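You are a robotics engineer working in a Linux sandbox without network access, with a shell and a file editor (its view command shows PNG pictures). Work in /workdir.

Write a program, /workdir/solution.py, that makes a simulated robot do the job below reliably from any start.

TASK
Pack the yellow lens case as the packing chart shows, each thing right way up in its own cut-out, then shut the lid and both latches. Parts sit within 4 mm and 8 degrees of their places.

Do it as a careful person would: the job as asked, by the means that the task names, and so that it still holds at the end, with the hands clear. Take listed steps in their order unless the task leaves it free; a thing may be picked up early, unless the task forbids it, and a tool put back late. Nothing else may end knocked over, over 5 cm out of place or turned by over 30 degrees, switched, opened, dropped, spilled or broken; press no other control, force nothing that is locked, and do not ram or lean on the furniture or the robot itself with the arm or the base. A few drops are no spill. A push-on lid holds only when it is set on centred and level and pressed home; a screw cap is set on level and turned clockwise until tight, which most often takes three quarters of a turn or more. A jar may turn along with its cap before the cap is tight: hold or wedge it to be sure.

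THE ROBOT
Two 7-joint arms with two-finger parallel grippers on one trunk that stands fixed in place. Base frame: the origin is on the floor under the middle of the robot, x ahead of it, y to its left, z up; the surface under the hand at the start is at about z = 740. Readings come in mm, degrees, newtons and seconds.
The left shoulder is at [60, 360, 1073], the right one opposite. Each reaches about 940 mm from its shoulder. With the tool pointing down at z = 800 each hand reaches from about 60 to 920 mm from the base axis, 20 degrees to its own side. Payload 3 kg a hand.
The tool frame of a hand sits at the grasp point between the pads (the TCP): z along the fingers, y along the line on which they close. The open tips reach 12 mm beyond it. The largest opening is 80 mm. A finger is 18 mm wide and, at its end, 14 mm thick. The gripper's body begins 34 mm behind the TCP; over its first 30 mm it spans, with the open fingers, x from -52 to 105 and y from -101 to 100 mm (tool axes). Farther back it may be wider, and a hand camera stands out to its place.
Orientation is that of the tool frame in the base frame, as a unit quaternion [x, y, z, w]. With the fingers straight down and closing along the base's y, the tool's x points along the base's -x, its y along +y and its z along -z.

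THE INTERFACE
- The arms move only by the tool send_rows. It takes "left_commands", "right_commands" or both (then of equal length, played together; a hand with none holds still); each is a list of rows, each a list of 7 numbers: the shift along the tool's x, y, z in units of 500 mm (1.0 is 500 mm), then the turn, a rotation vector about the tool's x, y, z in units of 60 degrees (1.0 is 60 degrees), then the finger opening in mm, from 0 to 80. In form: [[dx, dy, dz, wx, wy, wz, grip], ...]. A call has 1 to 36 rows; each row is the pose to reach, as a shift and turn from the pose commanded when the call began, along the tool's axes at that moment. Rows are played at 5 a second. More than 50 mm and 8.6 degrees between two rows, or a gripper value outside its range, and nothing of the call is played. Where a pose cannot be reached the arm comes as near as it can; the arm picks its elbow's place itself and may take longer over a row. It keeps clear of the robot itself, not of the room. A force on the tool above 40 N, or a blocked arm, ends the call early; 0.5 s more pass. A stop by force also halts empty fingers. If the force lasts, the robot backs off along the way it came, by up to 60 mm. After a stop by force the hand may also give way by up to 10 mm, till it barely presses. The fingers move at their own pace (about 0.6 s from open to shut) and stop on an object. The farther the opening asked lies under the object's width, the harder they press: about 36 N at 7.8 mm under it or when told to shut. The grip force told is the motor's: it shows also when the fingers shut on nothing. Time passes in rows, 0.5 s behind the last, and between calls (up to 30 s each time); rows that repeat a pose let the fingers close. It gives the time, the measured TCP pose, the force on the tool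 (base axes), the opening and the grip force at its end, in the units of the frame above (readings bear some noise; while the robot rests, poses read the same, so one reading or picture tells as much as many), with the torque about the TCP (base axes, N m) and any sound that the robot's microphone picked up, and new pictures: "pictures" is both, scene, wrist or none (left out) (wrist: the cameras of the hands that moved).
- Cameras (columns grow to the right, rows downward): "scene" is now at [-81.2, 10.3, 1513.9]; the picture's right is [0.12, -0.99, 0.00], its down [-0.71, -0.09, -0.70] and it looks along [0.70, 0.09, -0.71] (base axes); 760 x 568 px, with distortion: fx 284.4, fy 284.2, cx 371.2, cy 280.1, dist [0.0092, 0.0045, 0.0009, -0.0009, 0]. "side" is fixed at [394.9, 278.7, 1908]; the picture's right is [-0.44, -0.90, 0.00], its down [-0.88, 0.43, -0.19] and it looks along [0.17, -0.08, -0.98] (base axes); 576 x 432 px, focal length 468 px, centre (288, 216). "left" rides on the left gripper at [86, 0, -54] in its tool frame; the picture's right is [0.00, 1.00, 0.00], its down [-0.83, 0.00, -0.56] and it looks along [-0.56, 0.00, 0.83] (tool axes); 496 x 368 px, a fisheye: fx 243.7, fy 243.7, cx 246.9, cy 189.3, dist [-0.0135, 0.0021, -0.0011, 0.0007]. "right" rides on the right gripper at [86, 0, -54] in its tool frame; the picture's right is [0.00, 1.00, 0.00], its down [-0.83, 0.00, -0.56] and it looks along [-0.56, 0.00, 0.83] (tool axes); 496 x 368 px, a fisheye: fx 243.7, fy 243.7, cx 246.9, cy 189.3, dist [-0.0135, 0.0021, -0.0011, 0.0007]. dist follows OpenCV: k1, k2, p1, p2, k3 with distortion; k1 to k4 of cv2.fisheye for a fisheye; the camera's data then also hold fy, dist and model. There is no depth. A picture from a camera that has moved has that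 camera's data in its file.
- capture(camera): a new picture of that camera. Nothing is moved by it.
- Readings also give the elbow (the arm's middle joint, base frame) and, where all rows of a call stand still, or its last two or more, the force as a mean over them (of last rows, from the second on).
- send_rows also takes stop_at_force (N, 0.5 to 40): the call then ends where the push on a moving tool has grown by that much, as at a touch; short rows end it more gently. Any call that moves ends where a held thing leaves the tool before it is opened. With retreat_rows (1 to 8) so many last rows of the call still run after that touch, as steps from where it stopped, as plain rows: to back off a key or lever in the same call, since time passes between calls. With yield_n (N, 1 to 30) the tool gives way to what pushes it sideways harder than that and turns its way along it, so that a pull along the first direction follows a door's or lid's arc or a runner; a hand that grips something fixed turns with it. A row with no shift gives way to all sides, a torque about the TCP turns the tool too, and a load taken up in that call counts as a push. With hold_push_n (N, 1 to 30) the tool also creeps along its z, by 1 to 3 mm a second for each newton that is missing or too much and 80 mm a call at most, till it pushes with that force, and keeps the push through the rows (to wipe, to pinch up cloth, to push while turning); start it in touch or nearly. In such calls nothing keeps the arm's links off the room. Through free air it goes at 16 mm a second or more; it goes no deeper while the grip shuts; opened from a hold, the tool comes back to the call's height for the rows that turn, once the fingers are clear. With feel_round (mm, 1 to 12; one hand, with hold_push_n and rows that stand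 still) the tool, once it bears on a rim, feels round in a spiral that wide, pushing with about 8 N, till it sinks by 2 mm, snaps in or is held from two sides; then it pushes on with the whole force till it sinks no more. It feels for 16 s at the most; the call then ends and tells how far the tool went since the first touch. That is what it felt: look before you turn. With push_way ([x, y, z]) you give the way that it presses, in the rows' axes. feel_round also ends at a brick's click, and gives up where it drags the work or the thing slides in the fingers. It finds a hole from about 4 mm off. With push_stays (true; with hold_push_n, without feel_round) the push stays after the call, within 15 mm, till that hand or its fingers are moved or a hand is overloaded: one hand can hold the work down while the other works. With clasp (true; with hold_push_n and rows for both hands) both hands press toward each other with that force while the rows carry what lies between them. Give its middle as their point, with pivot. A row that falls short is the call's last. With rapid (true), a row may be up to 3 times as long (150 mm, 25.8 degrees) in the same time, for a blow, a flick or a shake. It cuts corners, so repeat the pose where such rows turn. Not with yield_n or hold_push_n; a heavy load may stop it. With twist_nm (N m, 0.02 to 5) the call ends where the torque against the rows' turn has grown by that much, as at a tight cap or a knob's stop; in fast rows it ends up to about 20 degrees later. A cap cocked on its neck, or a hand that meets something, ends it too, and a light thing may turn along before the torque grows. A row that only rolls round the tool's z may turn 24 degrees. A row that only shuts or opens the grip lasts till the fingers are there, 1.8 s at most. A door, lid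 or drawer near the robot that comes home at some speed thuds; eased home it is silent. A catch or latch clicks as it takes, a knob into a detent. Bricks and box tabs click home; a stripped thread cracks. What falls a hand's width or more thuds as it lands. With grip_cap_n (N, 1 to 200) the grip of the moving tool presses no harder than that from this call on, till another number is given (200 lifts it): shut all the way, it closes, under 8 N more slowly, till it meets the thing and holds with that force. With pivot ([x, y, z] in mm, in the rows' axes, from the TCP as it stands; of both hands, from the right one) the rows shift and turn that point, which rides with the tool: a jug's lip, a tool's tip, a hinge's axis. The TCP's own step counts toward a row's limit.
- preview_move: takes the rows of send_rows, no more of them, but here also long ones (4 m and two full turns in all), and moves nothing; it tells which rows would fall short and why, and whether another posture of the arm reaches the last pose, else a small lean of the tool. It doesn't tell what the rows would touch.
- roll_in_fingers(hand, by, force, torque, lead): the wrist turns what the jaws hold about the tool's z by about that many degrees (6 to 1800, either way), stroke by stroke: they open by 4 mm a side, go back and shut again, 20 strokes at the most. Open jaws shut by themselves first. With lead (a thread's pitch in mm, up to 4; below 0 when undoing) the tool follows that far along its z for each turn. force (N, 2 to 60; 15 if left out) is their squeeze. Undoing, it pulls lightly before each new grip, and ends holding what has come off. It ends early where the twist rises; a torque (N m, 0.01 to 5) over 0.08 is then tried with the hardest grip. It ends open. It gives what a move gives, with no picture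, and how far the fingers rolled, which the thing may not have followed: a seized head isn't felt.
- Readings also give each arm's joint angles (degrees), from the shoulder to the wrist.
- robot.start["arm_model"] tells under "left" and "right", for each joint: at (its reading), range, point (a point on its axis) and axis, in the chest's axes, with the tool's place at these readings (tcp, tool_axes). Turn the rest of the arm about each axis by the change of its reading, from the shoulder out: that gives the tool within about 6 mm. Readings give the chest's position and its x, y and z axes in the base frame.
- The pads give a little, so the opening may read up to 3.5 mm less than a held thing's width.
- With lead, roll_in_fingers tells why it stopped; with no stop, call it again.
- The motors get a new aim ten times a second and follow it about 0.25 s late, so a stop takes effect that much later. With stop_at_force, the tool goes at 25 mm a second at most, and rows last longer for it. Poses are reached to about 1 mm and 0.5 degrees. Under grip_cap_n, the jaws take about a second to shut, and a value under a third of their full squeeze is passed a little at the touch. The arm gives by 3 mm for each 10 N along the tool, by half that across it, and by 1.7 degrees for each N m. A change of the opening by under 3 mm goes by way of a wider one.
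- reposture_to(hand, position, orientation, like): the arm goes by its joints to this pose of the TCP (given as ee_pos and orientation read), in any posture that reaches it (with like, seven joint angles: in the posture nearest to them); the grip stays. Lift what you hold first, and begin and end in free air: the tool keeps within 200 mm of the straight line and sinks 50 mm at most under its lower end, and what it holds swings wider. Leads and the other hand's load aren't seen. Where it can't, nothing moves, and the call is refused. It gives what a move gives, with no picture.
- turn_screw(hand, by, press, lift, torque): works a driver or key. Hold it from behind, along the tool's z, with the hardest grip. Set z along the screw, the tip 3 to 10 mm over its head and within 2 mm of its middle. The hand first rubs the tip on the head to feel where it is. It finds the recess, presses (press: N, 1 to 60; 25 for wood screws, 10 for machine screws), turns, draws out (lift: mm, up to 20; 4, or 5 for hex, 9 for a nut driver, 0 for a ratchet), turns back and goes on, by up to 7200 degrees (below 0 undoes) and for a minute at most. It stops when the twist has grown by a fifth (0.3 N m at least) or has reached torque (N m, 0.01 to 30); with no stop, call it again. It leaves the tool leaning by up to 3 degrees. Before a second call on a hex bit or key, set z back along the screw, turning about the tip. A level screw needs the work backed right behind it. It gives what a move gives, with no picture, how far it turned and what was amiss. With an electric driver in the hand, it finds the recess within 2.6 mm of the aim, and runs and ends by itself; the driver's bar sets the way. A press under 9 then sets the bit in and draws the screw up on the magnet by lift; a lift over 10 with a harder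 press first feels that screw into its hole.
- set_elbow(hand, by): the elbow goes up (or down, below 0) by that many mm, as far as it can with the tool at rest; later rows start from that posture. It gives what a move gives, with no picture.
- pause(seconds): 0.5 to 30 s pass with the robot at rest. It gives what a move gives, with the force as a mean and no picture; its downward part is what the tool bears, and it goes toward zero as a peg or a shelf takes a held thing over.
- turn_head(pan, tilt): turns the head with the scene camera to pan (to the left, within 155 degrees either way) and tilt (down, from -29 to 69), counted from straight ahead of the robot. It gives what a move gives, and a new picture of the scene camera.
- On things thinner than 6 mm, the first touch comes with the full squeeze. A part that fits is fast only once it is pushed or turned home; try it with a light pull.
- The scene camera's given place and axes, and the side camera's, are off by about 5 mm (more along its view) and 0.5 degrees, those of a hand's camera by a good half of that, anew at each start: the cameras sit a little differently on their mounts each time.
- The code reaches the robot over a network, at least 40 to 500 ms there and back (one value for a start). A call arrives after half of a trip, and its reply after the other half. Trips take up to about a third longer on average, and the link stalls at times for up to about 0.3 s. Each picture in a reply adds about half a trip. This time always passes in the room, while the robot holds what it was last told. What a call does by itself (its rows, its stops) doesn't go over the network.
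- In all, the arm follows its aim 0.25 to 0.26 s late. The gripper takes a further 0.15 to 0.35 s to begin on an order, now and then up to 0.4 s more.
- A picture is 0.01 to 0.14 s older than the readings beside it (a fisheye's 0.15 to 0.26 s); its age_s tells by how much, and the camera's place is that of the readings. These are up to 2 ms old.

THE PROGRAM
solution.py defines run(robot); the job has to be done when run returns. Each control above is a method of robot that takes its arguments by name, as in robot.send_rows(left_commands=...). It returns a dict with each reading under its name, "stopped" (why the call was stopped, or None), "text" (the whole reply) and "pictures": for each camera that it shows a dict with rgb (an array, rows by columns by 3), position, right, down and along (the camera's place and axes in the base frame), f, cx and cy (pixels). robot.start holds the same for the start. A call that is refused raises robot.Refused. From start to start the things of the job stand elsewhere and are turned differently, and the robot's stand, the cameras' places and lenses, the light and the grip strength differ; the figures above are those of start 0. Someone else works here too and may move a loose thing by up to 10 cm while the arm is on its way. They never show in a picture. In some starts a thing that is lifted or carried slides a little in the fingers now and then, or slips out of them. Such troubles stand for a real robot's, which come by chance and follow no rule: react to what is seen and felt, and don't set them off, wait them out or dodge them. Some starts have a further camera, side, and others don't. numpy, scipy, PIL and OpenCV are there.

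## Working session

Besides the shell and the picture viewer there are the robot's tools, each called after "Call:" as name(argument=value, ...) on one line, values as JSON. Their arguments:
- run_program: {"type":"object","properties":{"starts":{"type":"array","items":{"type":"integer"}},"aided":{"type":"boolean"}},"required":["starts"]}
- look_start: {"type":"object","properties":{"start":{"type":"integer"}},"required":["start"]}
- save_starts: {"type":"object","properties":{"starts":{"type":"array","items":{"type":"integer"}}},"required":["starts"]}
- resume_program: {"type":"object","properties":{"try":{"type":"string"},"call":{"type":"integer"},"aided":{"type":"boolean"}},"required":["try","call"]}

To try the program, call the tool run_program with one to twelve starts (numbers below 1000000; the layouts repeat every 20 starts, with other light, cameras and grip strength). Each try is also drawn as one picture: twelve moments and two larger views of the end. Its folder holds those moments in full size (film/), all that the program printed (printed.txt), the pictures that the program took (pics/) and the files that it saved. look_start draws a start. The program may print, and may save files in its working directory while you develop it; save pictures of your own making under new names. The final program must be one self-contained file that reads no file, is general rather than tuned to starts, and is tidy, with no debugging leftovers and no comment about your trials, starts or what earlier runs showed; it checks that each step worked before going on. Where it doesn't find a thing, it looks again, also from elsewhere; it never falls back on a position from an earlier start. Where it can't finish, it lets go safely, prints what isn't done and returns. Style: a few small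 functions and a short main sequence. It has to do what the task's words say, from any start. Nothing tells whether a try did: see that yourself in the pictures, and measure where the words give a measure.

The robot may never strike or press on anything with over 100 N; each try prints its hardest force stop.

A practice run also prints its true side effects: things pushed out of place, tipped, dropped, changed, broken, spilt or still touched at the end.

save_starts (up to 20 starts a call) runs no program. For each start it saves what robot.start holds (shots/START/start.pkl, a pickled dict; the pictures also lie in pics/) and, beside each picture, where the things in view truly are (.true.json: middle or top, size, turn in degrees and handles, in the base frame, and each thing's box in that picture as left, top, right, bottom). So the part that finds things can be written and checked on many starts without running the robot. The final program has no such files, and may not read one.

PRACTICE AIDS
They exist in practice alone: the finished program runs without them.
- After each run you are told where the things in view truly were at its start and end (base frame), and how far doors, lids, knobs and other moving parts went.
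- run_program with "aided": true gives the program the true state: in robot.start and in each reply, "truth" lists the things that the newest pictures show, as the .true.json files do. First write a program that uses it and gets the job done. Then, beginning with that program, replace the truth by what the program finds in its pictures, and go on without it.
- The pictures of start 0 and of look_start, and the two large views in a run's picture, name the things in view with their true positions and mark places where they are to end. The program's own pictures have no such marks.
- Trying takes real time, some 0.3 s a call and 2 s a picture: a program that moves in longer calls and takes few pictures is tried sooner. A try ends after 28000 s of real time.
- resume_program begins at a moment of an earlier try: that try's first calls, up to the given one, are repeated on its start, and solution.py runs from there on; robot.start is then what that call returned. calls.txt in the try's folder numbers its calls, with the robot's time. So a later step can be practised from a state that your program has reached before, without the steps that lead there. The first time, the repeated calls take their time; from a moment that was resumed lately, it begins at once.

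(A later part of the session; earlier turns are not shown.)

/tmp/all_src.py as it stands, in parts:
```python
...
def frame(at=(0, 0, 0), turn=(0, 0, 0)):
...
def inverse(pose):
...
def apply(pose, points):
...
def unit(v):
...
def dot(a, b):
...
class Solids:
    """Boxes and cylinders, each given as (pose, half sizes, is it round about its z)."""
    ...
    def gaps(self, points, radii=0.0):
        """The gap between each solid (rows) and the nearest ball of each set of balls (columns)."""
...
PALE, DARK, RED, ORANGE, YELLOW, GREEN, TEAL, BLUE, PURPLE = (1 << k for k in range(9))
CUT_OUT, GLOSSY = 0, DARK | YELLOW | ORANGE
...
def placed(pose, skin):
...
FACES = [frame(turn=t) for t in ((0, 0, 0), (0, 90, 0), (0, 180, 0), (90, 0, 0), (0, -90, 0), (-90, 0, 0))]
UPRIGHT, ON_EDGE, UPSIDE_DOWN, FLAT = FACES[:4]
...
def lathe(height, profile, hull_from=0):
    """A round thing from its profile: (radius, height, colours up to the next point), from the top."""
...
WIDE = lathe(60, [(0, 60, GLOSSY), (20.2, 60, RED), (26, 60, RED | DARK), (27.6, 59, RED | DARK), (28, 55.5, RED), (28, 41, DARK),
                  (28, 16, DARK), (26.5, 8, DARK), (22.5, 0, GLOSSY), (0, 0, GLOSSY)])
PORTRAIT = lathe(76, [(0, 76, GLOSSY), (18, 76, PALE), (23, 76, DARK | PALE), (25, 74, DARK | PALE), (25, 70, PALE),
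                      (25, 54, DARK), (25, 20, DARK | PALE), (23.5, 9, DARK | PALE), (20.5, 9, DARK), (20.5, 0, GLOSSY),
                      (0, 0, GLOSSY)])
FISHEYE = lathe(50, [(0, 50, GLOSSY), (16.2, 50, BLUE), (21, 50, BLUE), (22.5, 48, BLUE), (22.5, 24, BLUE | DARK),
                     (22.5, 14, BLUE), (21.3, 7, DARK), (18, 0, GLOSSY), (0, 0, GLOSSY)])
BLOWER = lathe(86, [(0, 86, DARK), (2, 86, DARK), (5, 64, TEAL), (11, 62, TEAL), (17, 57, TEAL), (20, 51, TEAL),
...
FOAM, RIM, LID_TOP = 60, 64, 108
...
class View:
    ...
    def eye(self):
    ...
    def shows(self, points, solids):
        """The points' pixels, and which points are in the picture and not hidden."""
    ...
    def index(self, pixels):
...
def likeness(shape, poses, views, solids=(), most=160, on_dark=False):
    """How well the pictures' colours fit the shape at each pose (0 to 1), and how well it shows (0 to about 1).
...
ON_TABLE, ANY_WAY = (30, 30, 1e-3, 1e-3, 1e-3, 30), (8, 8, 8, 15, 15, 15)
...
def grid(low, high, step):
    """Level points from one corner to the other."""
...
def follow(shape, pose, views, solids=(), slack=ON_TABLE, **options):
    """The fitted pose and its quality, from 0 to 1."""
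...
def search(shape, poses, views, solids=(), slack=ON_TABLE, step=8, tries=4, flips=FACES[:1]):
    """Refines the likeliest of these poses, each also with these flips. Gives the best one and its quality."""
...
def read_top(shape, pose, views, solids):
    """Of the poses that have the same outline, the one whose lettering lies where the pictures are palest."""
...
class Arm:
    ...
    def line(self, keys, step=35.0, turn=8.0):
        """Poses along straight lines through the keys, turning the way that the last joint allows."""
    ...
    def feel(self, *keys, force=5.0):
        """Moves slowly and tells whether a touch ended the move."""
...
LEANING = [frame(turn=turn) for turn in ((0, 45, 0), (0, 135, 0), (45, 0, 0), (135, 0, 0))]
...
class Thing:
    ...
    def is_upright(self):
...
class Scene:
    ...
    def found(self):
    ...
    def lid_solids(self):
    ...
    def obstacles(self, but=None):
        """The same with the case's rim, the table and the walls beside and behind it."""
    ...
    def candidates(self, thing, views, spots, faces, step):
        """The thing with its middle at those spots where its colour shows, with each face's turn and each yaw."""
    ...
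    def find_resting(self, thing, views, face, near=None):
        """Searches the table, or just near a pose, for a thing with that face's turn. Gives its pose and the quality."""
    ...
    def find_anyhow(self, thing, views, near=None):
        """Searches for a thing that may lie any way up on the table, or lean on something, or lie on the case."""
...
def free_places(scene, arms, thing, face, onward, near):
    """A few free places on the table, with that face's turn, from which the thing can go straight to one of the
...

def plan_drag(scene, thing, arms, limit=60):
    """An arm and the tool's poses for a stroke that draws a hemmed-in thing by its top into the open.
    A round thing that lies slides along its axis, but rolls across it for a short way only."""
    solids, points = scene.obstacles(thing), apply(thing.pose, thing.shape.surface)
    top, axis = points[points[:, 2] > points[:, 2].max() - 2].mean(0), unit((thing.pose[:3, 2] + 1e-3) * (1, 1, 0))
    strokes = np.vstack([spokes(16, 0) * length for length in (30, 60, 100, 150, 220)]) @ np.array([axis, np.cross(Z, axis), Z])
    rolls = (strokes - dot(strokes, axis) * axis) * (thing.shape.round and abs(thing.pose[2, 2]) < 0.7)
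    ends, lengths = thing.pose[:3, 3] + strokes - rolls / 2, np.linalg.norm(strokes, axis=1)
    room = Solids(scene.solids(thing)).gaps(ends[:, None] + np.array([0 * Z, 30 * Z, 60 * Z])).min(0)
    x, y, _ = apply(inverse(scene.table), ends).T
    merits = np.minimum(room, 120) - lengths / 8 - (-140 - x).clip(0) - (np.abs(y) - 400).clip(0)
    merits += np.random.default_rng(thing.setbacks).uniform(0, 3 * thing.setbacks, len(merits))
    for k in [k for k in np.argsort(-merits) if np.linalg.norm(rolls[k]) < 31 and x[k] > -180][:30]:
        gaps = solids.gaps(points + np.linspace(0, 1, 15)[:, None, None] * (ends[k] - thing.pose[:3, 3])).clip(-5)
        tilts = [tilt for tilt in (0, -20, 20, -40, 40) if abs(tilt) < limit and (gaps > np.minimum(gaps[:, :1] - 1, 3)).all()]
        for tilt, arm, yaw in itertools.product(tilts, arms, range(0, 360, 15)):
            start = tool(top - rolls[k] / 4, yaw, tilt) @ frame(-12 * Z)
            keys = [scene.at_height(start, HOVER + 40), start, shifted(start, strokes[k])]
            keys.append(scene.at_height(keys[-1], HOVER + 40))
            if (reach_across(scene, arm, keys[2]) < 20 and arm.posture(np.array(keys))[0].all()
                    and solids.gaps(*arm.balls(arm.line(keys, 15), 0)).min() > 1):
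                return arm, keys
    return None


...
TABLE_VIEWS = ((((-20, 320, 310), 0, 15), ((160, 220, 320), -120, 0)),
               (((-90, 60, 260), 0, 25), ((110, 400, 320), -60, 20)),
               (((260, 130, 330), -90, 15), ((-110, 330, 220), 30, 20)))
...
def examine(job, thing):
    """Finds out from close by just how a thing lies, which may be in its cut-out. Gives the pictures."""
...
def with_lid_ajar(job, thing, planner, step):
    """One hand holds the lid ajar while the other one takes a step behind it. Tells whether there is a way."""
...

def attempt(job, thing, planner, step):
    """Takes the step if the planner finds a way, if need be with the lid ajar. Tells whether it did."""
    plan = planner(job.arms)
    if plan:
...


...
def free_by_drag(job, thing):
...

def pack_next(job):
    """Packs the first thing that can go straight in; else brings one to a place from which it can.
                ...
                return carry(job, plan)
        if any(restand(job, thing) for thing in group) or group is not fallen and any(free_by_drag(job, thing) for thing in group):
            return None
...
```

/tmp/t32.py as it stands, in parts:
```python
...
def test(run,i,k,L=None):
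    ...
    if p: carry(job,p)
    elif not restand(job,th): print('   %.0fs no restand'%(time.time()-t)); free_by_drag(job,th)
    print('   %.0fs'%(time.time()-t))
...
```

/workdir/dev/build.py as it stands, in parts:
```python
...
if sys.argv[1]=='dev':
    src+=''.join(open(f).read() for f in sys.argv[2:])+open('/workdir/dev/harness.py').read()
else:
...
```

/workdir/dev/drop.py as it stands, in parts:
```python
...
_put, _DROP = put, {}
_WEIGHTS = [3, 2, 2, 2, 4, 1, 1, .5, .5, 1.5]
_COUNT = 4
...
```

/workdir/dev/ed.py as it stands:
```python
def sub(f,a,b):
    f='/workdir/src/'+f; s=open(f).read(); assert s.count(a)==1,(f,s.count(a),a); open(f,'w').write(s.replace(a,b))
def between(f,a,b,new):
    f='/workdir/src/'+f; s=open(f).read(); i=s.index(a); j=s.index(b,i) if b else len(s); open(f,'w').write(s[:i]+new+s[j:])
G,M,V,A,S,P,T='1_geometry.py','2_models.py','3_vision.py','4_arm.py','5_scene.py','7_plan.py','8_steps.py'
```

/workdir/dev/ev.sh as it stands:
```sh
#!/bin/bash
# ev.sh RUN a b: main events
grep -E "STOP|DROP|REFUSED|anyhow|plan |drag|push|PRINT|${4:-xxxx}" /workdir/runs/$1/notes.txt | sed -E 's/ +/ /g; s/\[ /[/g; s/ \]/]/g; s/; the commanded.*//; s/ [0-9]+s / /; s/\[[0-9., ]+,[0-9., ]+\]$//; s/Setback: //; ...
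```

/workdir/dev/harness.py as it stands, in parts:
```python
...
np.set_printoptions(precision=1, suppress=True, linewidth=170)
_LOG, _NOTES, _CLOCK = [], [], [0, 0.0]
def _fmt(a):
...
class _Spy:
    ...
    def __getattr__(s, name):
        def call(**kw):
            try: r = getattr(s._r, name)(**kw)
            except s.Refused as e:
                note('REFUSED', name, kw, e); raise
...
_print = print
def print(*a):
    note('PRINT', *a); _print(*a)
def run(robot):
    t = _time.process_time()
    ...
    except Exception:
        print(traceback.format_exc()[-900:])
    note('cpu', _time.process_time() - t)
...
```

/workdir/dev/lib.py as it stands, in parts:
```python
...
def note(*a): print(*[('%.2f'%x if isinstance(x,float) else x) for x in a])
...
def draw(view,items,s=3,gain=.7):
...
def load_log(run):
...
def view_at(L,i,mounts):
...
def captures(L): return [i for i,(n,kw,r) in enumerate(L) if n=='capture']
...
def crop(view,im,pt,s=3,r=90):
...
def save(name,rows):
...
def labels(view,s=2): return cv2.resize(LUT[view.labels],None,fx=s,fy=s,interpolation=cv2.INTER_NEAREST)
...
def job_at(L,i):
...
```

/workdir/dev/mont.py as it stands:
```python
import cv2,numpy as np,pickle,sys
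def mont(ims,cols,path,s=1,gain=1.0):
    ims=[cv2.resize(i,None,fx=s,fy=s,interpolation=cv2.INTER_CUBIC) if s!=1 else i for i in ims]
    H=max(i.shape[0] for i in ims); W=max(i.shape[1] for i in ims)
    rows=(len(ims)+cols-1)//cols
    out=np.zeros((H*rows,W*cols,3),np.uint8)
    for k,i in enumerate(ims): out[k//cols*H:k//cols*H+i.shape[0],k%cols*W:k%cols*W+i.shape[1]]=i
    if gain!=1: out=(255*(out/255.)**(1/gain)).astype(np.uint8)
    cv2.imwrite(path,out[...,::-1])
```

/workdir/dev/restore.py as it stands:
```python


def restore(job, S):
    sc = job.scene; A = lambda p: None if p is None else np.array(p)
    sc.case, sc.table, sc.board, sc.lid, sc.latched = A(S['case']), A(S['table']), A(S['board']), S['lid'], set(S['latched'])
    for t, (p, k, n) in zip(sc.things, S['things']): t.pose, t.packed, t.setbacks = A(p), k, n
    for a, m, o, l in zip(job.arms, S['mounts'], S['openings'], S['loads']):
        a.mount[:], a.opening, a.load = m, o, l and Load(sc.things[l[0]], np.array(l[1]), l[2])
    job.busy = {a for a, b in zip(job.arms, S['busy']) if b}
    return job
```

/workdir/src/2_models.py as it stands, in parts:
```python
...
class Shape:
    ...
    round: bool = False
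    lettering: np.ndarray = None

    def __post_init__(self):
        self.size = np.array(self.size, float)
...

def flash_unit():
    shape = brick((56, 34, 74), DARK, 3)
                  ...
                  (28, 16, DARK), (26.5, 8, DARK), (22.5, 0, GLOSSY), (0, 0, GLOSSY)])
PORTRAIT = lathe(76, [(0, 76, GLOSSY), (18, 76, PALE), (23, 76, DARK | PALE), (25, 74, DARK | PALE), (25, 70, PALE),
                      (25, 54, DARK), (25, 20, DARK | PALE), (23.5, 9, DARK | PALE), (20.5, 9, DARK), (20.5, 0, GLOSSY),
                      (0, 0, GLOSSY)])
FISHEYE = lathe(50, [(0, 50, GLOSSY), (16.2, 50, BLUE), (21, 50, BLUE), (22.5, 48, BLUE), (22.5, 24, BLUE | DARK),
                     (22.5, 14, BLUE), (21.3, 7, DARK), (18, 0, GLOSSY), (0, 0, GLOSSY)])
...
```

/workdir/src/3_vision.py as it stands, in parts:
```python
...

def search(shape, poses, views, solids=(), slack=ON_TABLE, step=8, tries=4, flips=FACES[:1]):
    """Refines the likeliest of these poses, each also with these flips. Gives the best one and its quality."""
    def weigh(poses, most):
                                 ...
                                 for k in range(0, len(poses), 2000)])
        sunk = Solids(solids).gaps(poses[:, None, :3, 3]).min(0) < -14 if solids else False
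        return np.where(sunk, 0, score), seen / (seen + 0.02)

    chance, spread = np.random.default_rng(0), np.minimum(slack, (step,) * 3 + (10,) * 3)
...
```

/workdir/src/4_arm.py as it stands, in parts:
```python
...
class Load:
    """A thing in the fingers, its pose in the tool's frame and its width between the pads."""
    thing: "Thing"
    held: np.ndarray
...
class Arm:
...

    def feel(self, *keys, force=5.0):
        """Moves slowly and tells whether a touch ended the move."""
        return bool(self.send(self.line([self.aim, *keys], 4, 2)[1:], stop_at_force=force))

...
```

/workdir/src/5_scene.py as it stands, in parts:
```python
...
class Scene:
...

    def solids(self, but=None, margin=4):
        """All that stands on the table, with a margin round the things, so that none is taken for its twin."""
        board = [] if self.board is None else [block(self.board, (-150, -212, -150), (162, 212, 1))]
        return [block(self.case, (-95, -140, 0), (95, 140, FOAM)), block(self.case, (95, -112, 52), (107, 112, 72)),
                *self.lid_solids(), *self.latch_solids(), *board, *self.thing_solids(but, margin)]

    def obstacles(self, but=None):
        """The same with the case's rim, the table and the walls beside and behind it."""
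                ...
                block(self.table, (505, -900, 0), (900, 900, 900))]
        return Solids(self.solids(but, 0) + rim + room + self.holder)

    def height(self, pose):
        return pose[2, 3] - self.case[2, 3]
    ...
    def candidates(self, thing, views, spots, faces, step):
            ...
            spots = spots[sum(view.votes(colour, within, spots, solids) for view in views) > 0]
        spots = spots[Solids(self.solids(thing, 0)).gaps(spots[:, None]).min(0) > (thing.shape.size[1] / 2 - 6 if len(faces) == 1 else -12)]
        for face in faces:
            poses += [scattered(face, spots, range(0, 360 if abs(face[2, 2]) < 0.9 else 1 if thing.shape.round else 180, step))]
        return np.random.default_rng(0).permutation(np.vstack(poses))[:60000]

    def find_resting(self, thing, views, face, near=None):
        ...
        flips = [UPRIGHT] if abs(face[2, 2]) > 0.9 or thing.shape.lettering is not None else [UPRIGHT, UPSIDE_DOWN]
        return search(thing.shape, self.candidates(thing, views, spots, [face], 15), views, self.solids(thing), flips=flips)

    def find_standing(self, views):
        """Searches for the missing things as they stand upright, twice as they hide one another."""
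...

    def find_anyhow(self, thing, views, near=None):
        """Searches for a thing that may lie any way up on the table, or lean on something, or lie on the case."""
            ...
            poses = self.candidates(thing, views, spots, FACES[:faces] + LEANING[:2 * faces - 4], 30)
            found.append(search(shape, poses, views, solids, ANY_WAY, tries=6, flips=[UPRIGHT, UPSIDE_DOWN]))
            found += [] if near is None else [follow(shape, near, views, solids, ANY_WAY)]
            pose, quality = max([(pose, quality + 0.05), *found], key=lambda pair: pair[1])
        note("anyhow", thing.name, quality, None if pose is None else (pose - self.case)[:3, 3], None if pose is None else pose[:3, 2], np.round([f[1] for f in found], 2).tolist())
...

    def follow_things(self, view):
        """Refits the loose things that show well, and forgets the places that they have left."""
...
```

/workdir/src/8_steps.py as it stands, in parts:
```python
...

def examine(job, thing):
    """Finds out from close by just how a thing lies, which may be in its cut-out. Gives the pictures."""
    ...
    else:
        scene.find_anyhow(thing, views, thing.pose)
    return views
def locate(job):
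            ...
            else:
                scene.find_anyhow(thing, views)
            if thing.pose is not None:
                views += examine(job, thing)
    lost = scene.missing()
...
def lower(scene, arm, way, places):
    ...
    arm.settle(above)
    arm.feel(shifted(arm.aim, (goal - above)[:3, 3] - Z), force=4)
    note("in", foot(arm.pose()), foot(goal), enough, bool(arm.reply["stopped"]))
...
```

```bash
cd /workdir; cat > /tmp/e7.py <<'EOF'
exec(open('/workdir/dev/ed.py').read())
sub(P,'''def plan_drag(''','''def restand_planners(scene, arms, thing):
    """Planners for bringing a thing to a free place: upright, or else as few quarter turns from it as can be."""
    onward = []
    for face in (UPRIGHT, ON_EDGE, FLAT, UPSIDE_DOWN)[:1 if thing.is_upright() else 2 if thing.shape.round else 4]:
        places = free_places(scene, arms, thing, face, onward, thing.pose)
        onward = onward + places
        if places:
            yield partial(plan_move, scene, thing, places)


def plan_drag(''')
sub(P,'itertools.product(tilts, arms, range(0, 360, 15))','itertools.product(tilts, arms[::1 if y[k] > 0 else -1], range(0, 360, 15))')
between(T,'def attempt','def pack_next','''def attempt(job, thing, planners, step):
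    """Takes the step with the first plan that is found, if need be with the lid ajar. Tells whether there was one."""
    tried = []
    for planner in planners:
        plan = planner(job.arms)
        if plan:
            step(plan)
            return True
        tried.append(planner)
    return (thing.pose - job.scene.case)[0, 3] > 50 and any(with_lid_ajar(job, thing, planner, step) for planner in tried)


def restand(job, thing):
    return attempt(job, thing, restand_planners(job.scene, job.arms, thing), partial(carry, job))


def drag_clear(job, thing):
    return thing.setbacks < 15 and attempt(job, thing, [partial(plan_drag, job.scene, thing)], partial(drag, job, thing))


''')
sub(T,'free_by_drag(job, thing) for','drag_clear(job, thing) for')
sub(M,'(20.5, 9, DARK), (20.5, 0, GLOSSY),\n                      (0, 0, GLOSSY)])','(20.5, 9, DARK), (20.5, 0, DARK), (0, 0, DARK)])')
sub(M,'(22.5, 0, GLOSSY), (0, 0, GLOSSY)])','(22.5, 0, DARK), (0, 0, DARK)])')
sub(M,'(18, 0, GLOSSY), (0, 0, GLOSSY)])','(18, 0, DARK), (0, 0, DARK)])')
EOF
python3 /tmp/e7.py; sed -i 's/free_by_drag/drag_clear/' /tmp/t32.py
cat > /tmp/t33.py <<'EOF'
exec(open('/workdir/dev/lib.py').read())
def test(run,a,b,k,near=False):
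    L=load_log(run); job=job_at(L,b); sc=job.scene; th=sc.things[k]; m={x.side:x.mount for x in job.arms}
    vs=[view_at(L,i,m) for i in captures(L) if a<i<=b]; t=time.time(); th.pose=None
    sc.find_anyhow(th,vs)
    T=[t for j in range(b,b-8,-1) for t in L[j][2].get('truth') or [] if th.name in t['name']]
    print('   truth',T and (np.array(T[0]['centre'])-sc.case[:3,3],T[0].get('tilt')),len(vs),'%.0fs'%(time.time()-t)); return sc,th,vs
if __name__=='__main__':
  for a in sys.argv[1:]:
    r,a,b,k=a.split(','); test('017_start'+r,int(a),int(b),int(k))
EOF
(python3 /tmp/t33.py 60,188,208,2 60,130,154,1 66,102,125,1 66,102,202,1 > /tmp/o1 2>&1 &  python3 /tmp/t33.py 70,405,429,9 70,111,135,1 61,100,124,1 61,171,192,2 62,150,172,3 > /tmp/o2 2>&1; wait); cat /tmp/o1 /tmp/o2
```

```text
anyhow portrait lens 0.77 [-66.49 126.34  36.99] [0.   0.93 0.37] [0.46, 0.29, 0.46, 0.77]
   truth (array([54.26, 43.45, 85.  ]), 89) 7 54s
anyhow fisheye lens 0.77 [ 48.22 -49.57  75.68] [ 0.86 -0.34  0.37] [0.0, 0.0, 0.0, 0.77]
   truth (array([ 50.26, -49.55,  75.  ]), 66) 7 31s
anyhow fisheye lens 0.50 [ 59.48 100.03  51.6 ] [-0.64 -0.   -0.77] [0.0, 0.0, 0.0, 0.5]
   truth (array([ 302.81,    5.84, -717.08]), 90) 7 23s
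anyhow fisheye lens 0.40 [56.21 93.77 54.65] [-0.64 -0.   -0.77] [0.0, 0.0, 0.0, 0.4]
   truth (array([ 302.81,    5.84, -717.08]), 90) 27 65s
anyhow flash unit 0.58 [-163.56  -31.54   17.  ] [-0.97  0.25 -0.  ] [0.42, 0.5, 0.43, 0.53, 0.38]
   truth (array([-158.04,  -24.8 ,   17.1 ]), 90) 7 85s
anyhow fisheye lens 0.68 [20.71 -9.35 84.26] [0.01 0.02 1.  ] [0.0, 0.0, 0.0, 0.68]
   truth (array([20.96, -8.8 , 85.1 ]), 0) 7 28s
anyhow fisheye lens 0.85 [-16.44 -75.37  82.3 ] [-0.41 -0.91  0.05] [0.0, 0.0, 0.0, 0.85]
   truth (array([-15.98, -74.66,  80.98]), 87) 7 31s
anyhow portrait lens 0.70 [166.24 211.84  24.99] [ 0.13 -0.99  0.  ] [0.33, 0.65, 0.52, 0.57]
   truth (array([167.02, 212.34,  24.98]), 90) 7 35s
anyhow wide lens 0.82 [ 301.7  -211.8    27.99] [ 0.64 -0.77 -0.  ] [0.25, 0.82, 0.21]
   truth (array([ 300.92, -211.92,   28.09]), 90) 7 3s
```

```bash
cd /workdir; cat > /tmp/e8.py <<'EOF'
exec(open('/workdir/dev/ed.py').read())
sub(V,'''def search(shape, poses, views, solids=(), slack=ON_TABLE, step=8, tries=4, flips=FACES[:1]):
    """Refines the likeliest of these poses, each also with these flips. Gives the best one and its quality."""''','''def search(shape, poses, views, solids=(), slack=ON_TABLE, step=8, tries=4, flips=FACES[:1], room=lambda spots: True):
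    """Refines the likeliest of these poses, each also with these flips, as far as there is room for their middles.
    Gives the best one and its quality."""''')
sub(V,'''        sunk = Solids(solids).gaps(poses[:, None, :3, 3]).min(0) < -14 if solids else False
        return np.where(sunk, 0, score), seen / (seen + 0.02)
''','''        return score * room(poses[:, :3, 3]), seen / (seen + 0.02)
''')
sub(S,'def solids(self, but=None, margin=4):','def solids(self, but=None, margin=4, foam=FOAM):')
sub(S,'(95, 140, FOAM)), block','(95, 140, foam)), block')
sub(S,'def obstacles(self, but=None):','def obstacles(self, but=None, foam=FOAM):')
sub(S,'self.solids(but, 0) + rim','self.solids(but, 0, foam) + rim')
sub(S,'''    def height(self, pose):''','''    def room_for(self, thing):
        """A test of whether the thing's middle can be at some spots, which may be down in a cut-out."""
        solids = self.obstacles(thing, FOAM / 2)
        return lambda spots: solids.gaps(spots[:, None]).min(0) > thing.shape.size[1] / 2 - 7

    def height(self, pose):''')
between(S,'        spots = spots[Solids(self.solids(thing, 0))','        for face in faces','''        spots = spots[self.room_for(thing)(spots)]
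''')
sub(S,'''        return search(thing.shape, self.candidates(thing, views, spots, [face], 15), views, self.solids(thing), flips=flips)''','''        poses = self.candidates(thing, views, spots, [face], 15)
        return search(thing.shape, poses, views, self.solids(thing), flips=flips, room=self.room_for(thing))''')
sub(S,'tries=6, flips=[UPRIGHT, UPSIDE_DOWN]))','tries=6, flips=[UPRIGHT, UPSIDE_DOWN], room=self.room_for(thing)))')
EOF
python3 /tmp/e8.py; cat > /tmp/t34.py <<'EOF'
__name__='x'; exec(open('/tmp/t33.py').read())
sc,th,vs=test('017_start60',188,208,2)
best=[]
for yaw in range(0,360,15):
    p=frame(sc.case[:3,3]+(54,43.5,85),Z*yaw)@ON_EDGE; best.append((likeness(th.shape,p[None],vs,sc.solids(th))[0][0],yaw,p))
s,yaw,p=max(best,key=lambda b:b[0]); p,q=follow(th.shape,p,vs,sc.solids(th),ANY_WAY); print(s,yaw,q,likeness(th.shape,p[None],vs,sc.solids(th)))
spot=p[:3,3]
save('/tmp/a.png',[[crop(v,draw(v,[(th.shape,p,sc.solids(th))],2),spot,2,110) for v in vs[:5]],[crop(v,labels(v,2),spot,2,110) for v in vs[:5]]])
EOF
python3 /tmp/t34.py
```

```text
Traceback (most recent call last):
  File "/tmp/t34.py", line 1, in <module>
    __name__='x'; exec(open('/tmp/t33.py').read())
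                  ~~~~^^^^^^^^^^^^^^^^^^^^^^^^^^^^
  File "<string>", line 1, in <module>
  File "<string>", line 6, in <module>
  File "/tmp/all_src.py", line 590, in <module>
    @dataclass
     ^^^^^^^^^
AttributeError: 'NoneType' object has no attribute '__dict__'. Did you mean: '__dir__'?
```

View /tmp/a.png

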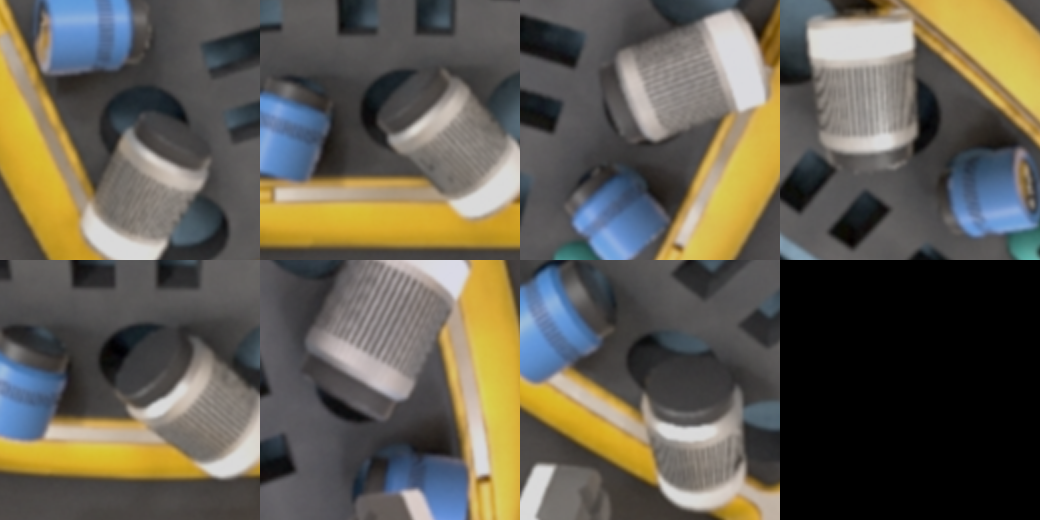

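```bash
cd /workdir; sed -i 's/thing: "Thing"/thing: object/' src/4_arm.py; python3 /tmp/t34.py
```

```text
anyhow portrait lens 0.63 [24.12 15.22 77.98] [0.74 0.66 0.1 ] [0.42, 0.29, 0.2, 0.63]
   truth (array([54.26, 43.45, 85.  ]), 89) 7 22s
0.7223969682252455 45 0.50938581271735 (array([0.72]), array([1.46]))
```

View /tmp/a.png

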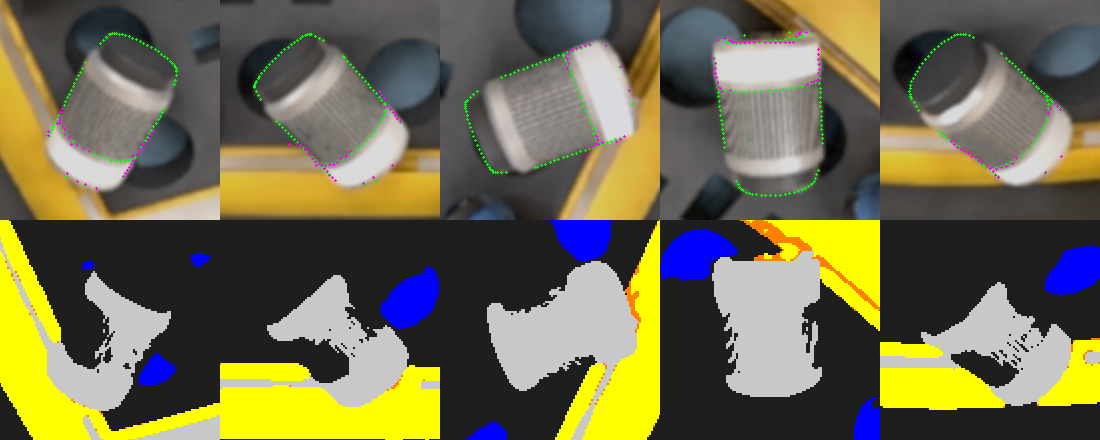

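```bash
cd /workdir; cat > /tmp/e9.py <<'EOF'
exec(open('/workdir/dev/ed.py').read())
sub(M,'''    lettering: np.ndarray = None
''','''    lettering: np.ndarray = None
    on_dark: object = None
''')
between(M,'PORTRAIT = lathe','FISHEYE =','''PORTRAIT = portrait_lens(DARK, DARK | PALE)
PORTRAIT.on_dark = portrait_lens(DARK | PALE, PALE)
''')
sub(M,'def flash_unit','''def portrait_lens(ring, band):
    """Its grey parts show dark against the table and pale against the foam."""
    return lathe(76, [(0, 76, GLOSSY), (18, 76, PALE), (23, 76, DARK | PALE), (25, 74, DARK | PALE), (25, 70, PALE), (25, 54, ring),
                      (25, 20, band), (23.5, 9, DARK | PALE), (20.5, 9, DARK), (20.5, 0, DARK), (0, 0, DARK)])


def flash_unit''')
between(S,'            found.append(search(shape, poses, views, solids, ANY_WAY','            pose, quality = max([(pose','''            look = shape.on_dark or shape
            found.append(search(look, poses, views, solids, ANY_WAY, tries=6, flips=[UPRIGHT, UPSIDE_DOWN], room=self.room_for(thing)))
            found += [] if near is None else [follow(look, near, views, solids, ANY_WAY)]
''')
EOF
python3 /tmp/e9.py; (python3 /tmp/t33.py 60,188,208,2 66,102,125,1 66,102,202,1 > /tmp/o1 2>&1 &  python3 /tmp/t33.py 70,405,429,9 61,171,192,2 61,524,549,2 > /tmp/o2 2>&1; wait); cat /tmp/o1 /tmp/o2
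```

```text
anyhow portrait lens 0.66 [-136.86  133.72   27.98] [0.14 0.99 0.08] [0.42, 0.29, 0.2, 0.66]
   truth (array([54.26, 43.45, 85.  ]), 89) 7 53s
anyhow fisheye lens 0.50 [ 59.48 100.03  51.6 ] [-0.64 -0.   -0.77] [0.0, 0.0, 0.0, 0.5]
   truth (array([ 302.81,    5.84, -717.08]), 90) 7 18s
anyhow fisheye lens 0.40 [56.21 93.77 54.65] [-0.64 -0.   -0.77] [0.0, 0.0, 0.0, 0.4]
   truth (array([ 302.81,    5.84, -717.08]), 90) 27 61s
anyhow flash unit 0.58 [-163.56  -31.54   17.  ] [-0.97  0.25 -0.  ] [0.42, 0.5, 0.43, 0.53, 0.37]
   truth (array([-158.04,  -24.8 ,   17.1 ]), 90) 7 80s
anyhow portrait lens 0.70 [166.24 211.84  24.99] [ 0.13 -0.99  0.  ] [0.33, 0.65, 0.21, 0.53]
   truth (array([167.02, 212.34,  24.98]), 90) 7 51s
anyhow portrait lens 0.76 [172.76 162.55  24.99] [-0.1  -0.99 -0.  ] [0.31, 0.71, 0.29, 0.23]
   truth (array([173.02, 163.34,  24.98]), 90) 7 20s
```

```bash
cd /workdir; cat > /tmp/t35.py <<'EOF'
exec(open('/workdir/dev/lib.py').read())
for run in sorted(glob.glob('/workdir/runs/01[67]_*'))[::2]:
    L=load_log(run.split('/')[-1]); c=captures(L)
    i0=next(i for i in range(len(L)) if L[i][2].get('state') and L[i][2]['state']['things'][1][0] is not None)
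    job=job_at(L,i0); sc=job.scene; th=sc.things[1]; m={x.side:x.mount for x in job.arms}; F=[];H=[]
    for i in [i for i in c if i<i0]:
        v=view_at(L,i,m); ch=v.image.max(2)-v.image.min(2)
        sk=placed(th.pose,th.shape.skin[th.shape.skin[:,6]==BLUE]); px,sh=v.shows(sk[:,:3],sc.solids(th)); sh&=dot(unit(v.eye()-sk[:,:3]),sk[:,3:6])[:,0]>.3
        F+=list(ch[v.index(px[sh])])
        pts=apply(sc.case,grid((-85,-130,60),(85,130),3)); px,sh=v.shows(pts,sc.lid_solids()); ix=v.index(px[sh]); H+=list(ch[ix][v.labels[ix]==BLUE])
    print(run[-7:],'fisheye',np.percentile(F,(5,15,50,90)),'floors',np.percentile(H,(50,90,99)) if H else 0,len(H)); del L
EOF
python3 /tmp/t35.py
```

```text
start40 fisheye [0.06 0.14 0.31 0.46] floors [0.17 0.29 0.41] 3761
start49 fisheye [0.08 0.15 0.32 0.45] floors [0.17 0.27 0.38] 3391
start53 fisheye [0.1  0.19 0.34 0.51] floors [0.17 0.28 0.37] 3552
start55 fisheye [0.09 0.18 0.36 0.52] floors [0.17 0.28 0.39] 3254
start57 fisheye [0.07 0.13 0.27 0.42] floors [0.16 0.28 0.36] 3407
start59 fisheye [0.06 0.14 0.32 0.48] floors [0.16 0.27 0.37] 3522
start61 fisheye [0.11 0.21 0.36 0.56] floors [0.17 0.27 0.36] 3258
start63 fisheye [0.07 0.16 0.32 0.47] floors [0.16 0.25 0.29] 2910
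start66 fisheye [0.09 0.17 0.31 0.45] floors [0.16 0.26 0.34] 3329
start70 fisheye [0.07 0.15 0.35 0.51] floors [0.16 0.28 0.37] 3624
```

```bash
cd /workdir; cat > /tmp/e10.py <<'EOF'
exec(open('/workdir/dev/ed.py').read())
between(S,'    def room_for','    def height','''    def room_for(self, thing, on_case=False):
        """A test of whether the thing's middle can be at some spots, off the case or on it, even down in a cut-out."""
        solids, into = self.obstacles(thing, FOAM / 2), inverse(self.case)
        return lambda spots: (((np.abs(apply(into, spots)[:, :2]) < (102, 147)).all(1) == on_case)
                              & (solids.gaps(spots[:, None]).min(0) > thing.shape.size[1] / 2 - 7))

''')
sub(S,'''        spots = spots[self.room_for(thing)(spots)]
''','')
sub(S,'[:60000]','[:40000]')
between(S,'        poses = self.candidates(thing, views, spots, [face], 15)','    def find_standing','''        room = self.room_for(thing)
        return search(thing.shape, self.candidates(thing, views, spots[room(spots)], [face], 15), views, self.solids(thing), flips=flips, room=room)

''')
between(S,'    def find_anyhow','    def follow_things','''    def find_leaning(self, thing, views, faces, on_case, near=None):
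        """Searches on the case or round it, or just near a pose, for a thing at any slant. Gives its pose and the quality."""
        shape, room = on_case and thing.shape.on_dark or thing.shape, self.room_for(thing, on_case)
        around, reach = (self.case, np.array([150, 190])) if near is None else (near, np.array([24, 24]))
        spots = np.vstack([grid((*(around[:2, 3] - reach), self.case[2, 3] + up), around[:2, 3] + reach, 12)
                           for up in (range(54, 125, 14) if on_case else range(18, 75, 14))])
        poses = self.candidates(thing, views, spots[room(spots)], faces, 30)
        found = [search(shape, poses, views, self.solids(thing), ANY_WAY, tries=5, flips=[UPRIGHT, UPSIDE_DOWN], room=room)]
        if near is not None and room(near[None, :3, 3])[0]:
            found.append(follow(shape, near, views, self.solids(thing), ANY_WAY))
        return max(found, key=lambda pair: pair[1])

    def find_anyhow(self, thing, views, least, near=None):
        """Searches for a thing that may lie any way up on the table, or on the case, or lean on something."""
        faces = FACES[:3 if thing.shape.round else 4]
        found = [self.find_resting(thing, views, face, near) for face in faces]
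        for on_case in (True, False):
            if max(quality for _, quality in found) < 0.72:
                pose, quality = self.find_leaning(thing, views, faces + LEANING[:2 * len(faces) - 4], on_case, near)
                found.append((pose, quality - (0 if on_case else 0.05)))
        pose, quality = max(found, key=lambda pair: pair[1])
        note("anyhow", thing.name, quality, None if pose is None else (pose - self.case)[:3, 3], None if pose is None else pose[:3, 2], np.round([f[1] for f in found], 2).tolist())
        thing.pose = read_top(thing.shape, pose, views, self.solids(thing)) if quality > least else None

''')
sub(T,'def examine(job, thing):','def examine(job, thing, least):')
sub(T,'scene.find_anyhow(thing, views, thing.pose)','scene.find_anyhow(thing, views, least, thing.pose)')
sub(T,'''                scene.find_anyhow(thing, views)
            if thing.pose is not None:
                views += examine(job, thing)''','''                scene.find_anyhow(thing, views, 0.35)
            if thing.pose is not None:
                views += examine(job, thing, 0.45 if stops is TABLE_VIEWS[-1] else 0.56)''')
EOF
python3 /tmp/e10.py; sed -i 's/sc.find_anyhow(th,vs)/sc.find_anyhow(th,vs,.35)/' /tmp/t33.py; (python3 /tmp/t33.py 60,188,208,2 66,102,125,1 60,130,154,1 66,380,401,8 > /tmp/o1 2>&1 &  python3 /tmp/t33.py 70,405,429,9 61,171,192,2 61,100,124,1 > /tmp/o2 2>&1; wait); cat /tmp/o1 /tmp/o2
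```

```text
anyhow portrait lens 0.85 [53.54 43.69 85.65] [0.73 0.69 0.02] [0.42, 0.29, 0.2, 0.85]
   truth (array([54.26, 43.45, 85.  ]), 89) 7 42s
anyhow fisheye lens 0.24 [-56.09  -4.78  62.82] [-0.53 -0.08 -0.84] [0.0, 0.0, 0.0, 0.24, -0.05]
   truth (array([ 302.81,    5.84, -717.08]), 90) 7 17s
anyhow fisheye lens 0.77 [ 48.57 -49.8   75.61] [ 0.88 -0.33  0.34] [0.0, 0.0, 0.0, 0.77]
   truth (array([ 50.26, -49.55,  75.  ]), 66) 7 28s
anyhow battery 0.91 [ 61.66 -83.97  73.19] [-0.58  0.81 -0.04] [0.0, 0.12, 0.0, 0.0, 0.91]
top [0.36, 0.17, 0.1, 0.16]
   truth (array([ 61.81, -84.16,  71.92]), 92) 7 42s
anyhow flash unit 0.53 [-163.56  -31.54   17.  ] [-0.97  0.25 -0.  ] [0.42, 0.5, 0.43, 0.53, 0.3, 0.37]
   truth (array([-158.04,  -24.8 ,   17.1 ]), 90) 7 89s
anyhow portrait lens 0.65 [166.24 211.84  24.99] [ 0.13 -0.99  0.  ] [0.33, 0.65, 0.21, 0.26, 0.44]
   truth (array([167.02, 212.34,  24.98]), 90) 7 51s
anyhow fisheye lens 0.85 [-16.44 -75.43  82.21] [-0.42 -0.91  0.05] [0.0, 0.0, 0.0, 0.85]
   truth (array([-15.98, -74.66,  80.98]), 87) 7 10s
```

```bash
cd /workdir; cat > /tmp/e11.py <<'EOF'
exec(open('/workdir/dev/ed.py').read())
sub(A,'def feel(self, *keys, force=5.0):','def feel(self, *keys, force=5.0, step=4.0):')
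sub(A,'self.line([self.aim, *keys], 4, 2)[1:], stop_at_force=force','self.line([self.aim, *keys], step, 2)[1:], stop_at_force=force')
sub(T,'- Z), force=4)','- Z), force=4, step=3)')
EOF
python3 /tmp/e11.py
python3 - <<'EOF'
f='/workdir/dev/harness.py'; s=open(f).read()
s=s.replace("        def call(**kw):\n","        def call(**kw):\n            if _CLOCK[1] > _CAP: raise RuntimeError('practice time cap')\n",1).replace("_LOG, _NOTES, _CLOCK =","_CAP = 2700\n_LOG, _NOTES, _CLOCK =").replace("traceback.format_exc()[-900:]","traceback.format_exc()[-500:] if _CLOCK[1] <= _CAP else 'time cap'")
s=s.replace("    note('PRINT', *a); _print(*a)","    note('PRINT', *a)\n    if not str(a[0]).startswith('Setback'): _print(*a)")
open(f,'w').write(s)
f='/workdir/dev/drop.py'; s=open(f).read()
s=s.replace("[3, 2, 2, 2, 4, 1, 1, .5, .5, 1.5]","[2, 2, 2, 2, 3, 1.5, 1.5, .7, .7, 2]")
open(f,'w').write(s)
EOF
python3 dev/build.py dev dev/drop.py; python3 /tmp/t32.py 62,298,4 63,104,0
```

```text
1767 lines
017_start62 298 lens brush [-147.62  257.48    8.  ] [ 0.5  -0.87 -0.  ]
   CARRY left w22 pick[y-150 t-30 o44 n2 c8] place[y0 t59 o28 n2 c2 z51] c26 to (array([-1.,  0.,  0.]), array([-20.64, 279.95])) lid 100
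   45s
017_start63 104 air blower [  86.11 -163.66   21.  ] [ 0.93  0.37 -0.  ]
   15s no restand
   DRAG right [-139.28  -55.69    0.  ] lid 100
   15s
```

```bash
cd /workdir; ls; ls runs | tail -20; cat dev/drop.py
```

```text
dev
dump.py
pics
runs
shots
solution.py
src
start0
015_start49
016_start40
016_start47
016_start49
016_start52
016_start53
016_start54
016_start55
016_start56
016_start57
016_start58
016_start59
017_start60
017_start61
017_start62
017_start63
017_start64
017_start66
017_start67
017_start70


# ---- practice: let go of some things on the way, to exercise the recovery
_put, _DROP = put, {}
_WEIGHTS = [2, 2, 2, 2, 3, 1.5, 1.5, .7, .7, 2]
_COUNT = 4
def put(job, arm, way, places):
    scene = job.scene
    if not _DROP:
        rng = _DROP['rng'] = np.random.default_rng(int(job.robot.start['pictures']['scene']['rgb'].sum()))
        _DROP['todo'] = set(rng.choice(10, _COUNT, replace=False, p=np.array(_WEIGHTS) / sum(_WEIGHTS)).tolist())
    rng, k = _DROP['rng'], scene.things.index(arm.load.thing)
    if k in _DROP['todo']:
        _DROP['todo'].discard(k)
        if not scene.holder:
            job.park(job.other(arm))
        path = arm.line([arm.aim, *route(scene, arm, way.keys[-1], scene.obstacles())], 10)
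        at = path[int(np.clip(rng.uniform(-.15, 1.1), 0, .999) * len(path))]
        poses = np.array([shifted(at, (*rng.normal(0, 18, 2), rng.uniform(0, 25))) @ frame(turn=(rng.normal(0, 8), rng.normal(0, 20), 0)) for _ in range(40)] + [at])
        sol = scene.obstacles()
        ok = arm.posture(poses)[0] & (sol.gaps(*arm.balls(poses, 80)).min(0) > 10) & (sol.gaps(apply(poses, arm.load.points())).min(0) > 10)
        ok[-1] = True
        job.travel(arm, poses[ok.argmax()])
        note('DROP', arm.load.thing.name, (arm.aim - scene.case)[:3, 3])
        arm.grip(min(80, arm.load.width + 8)); arm.grip(0)
        raise Trouble('practice drop ' + str(k))
    return _put(job, arm, way, places)
```

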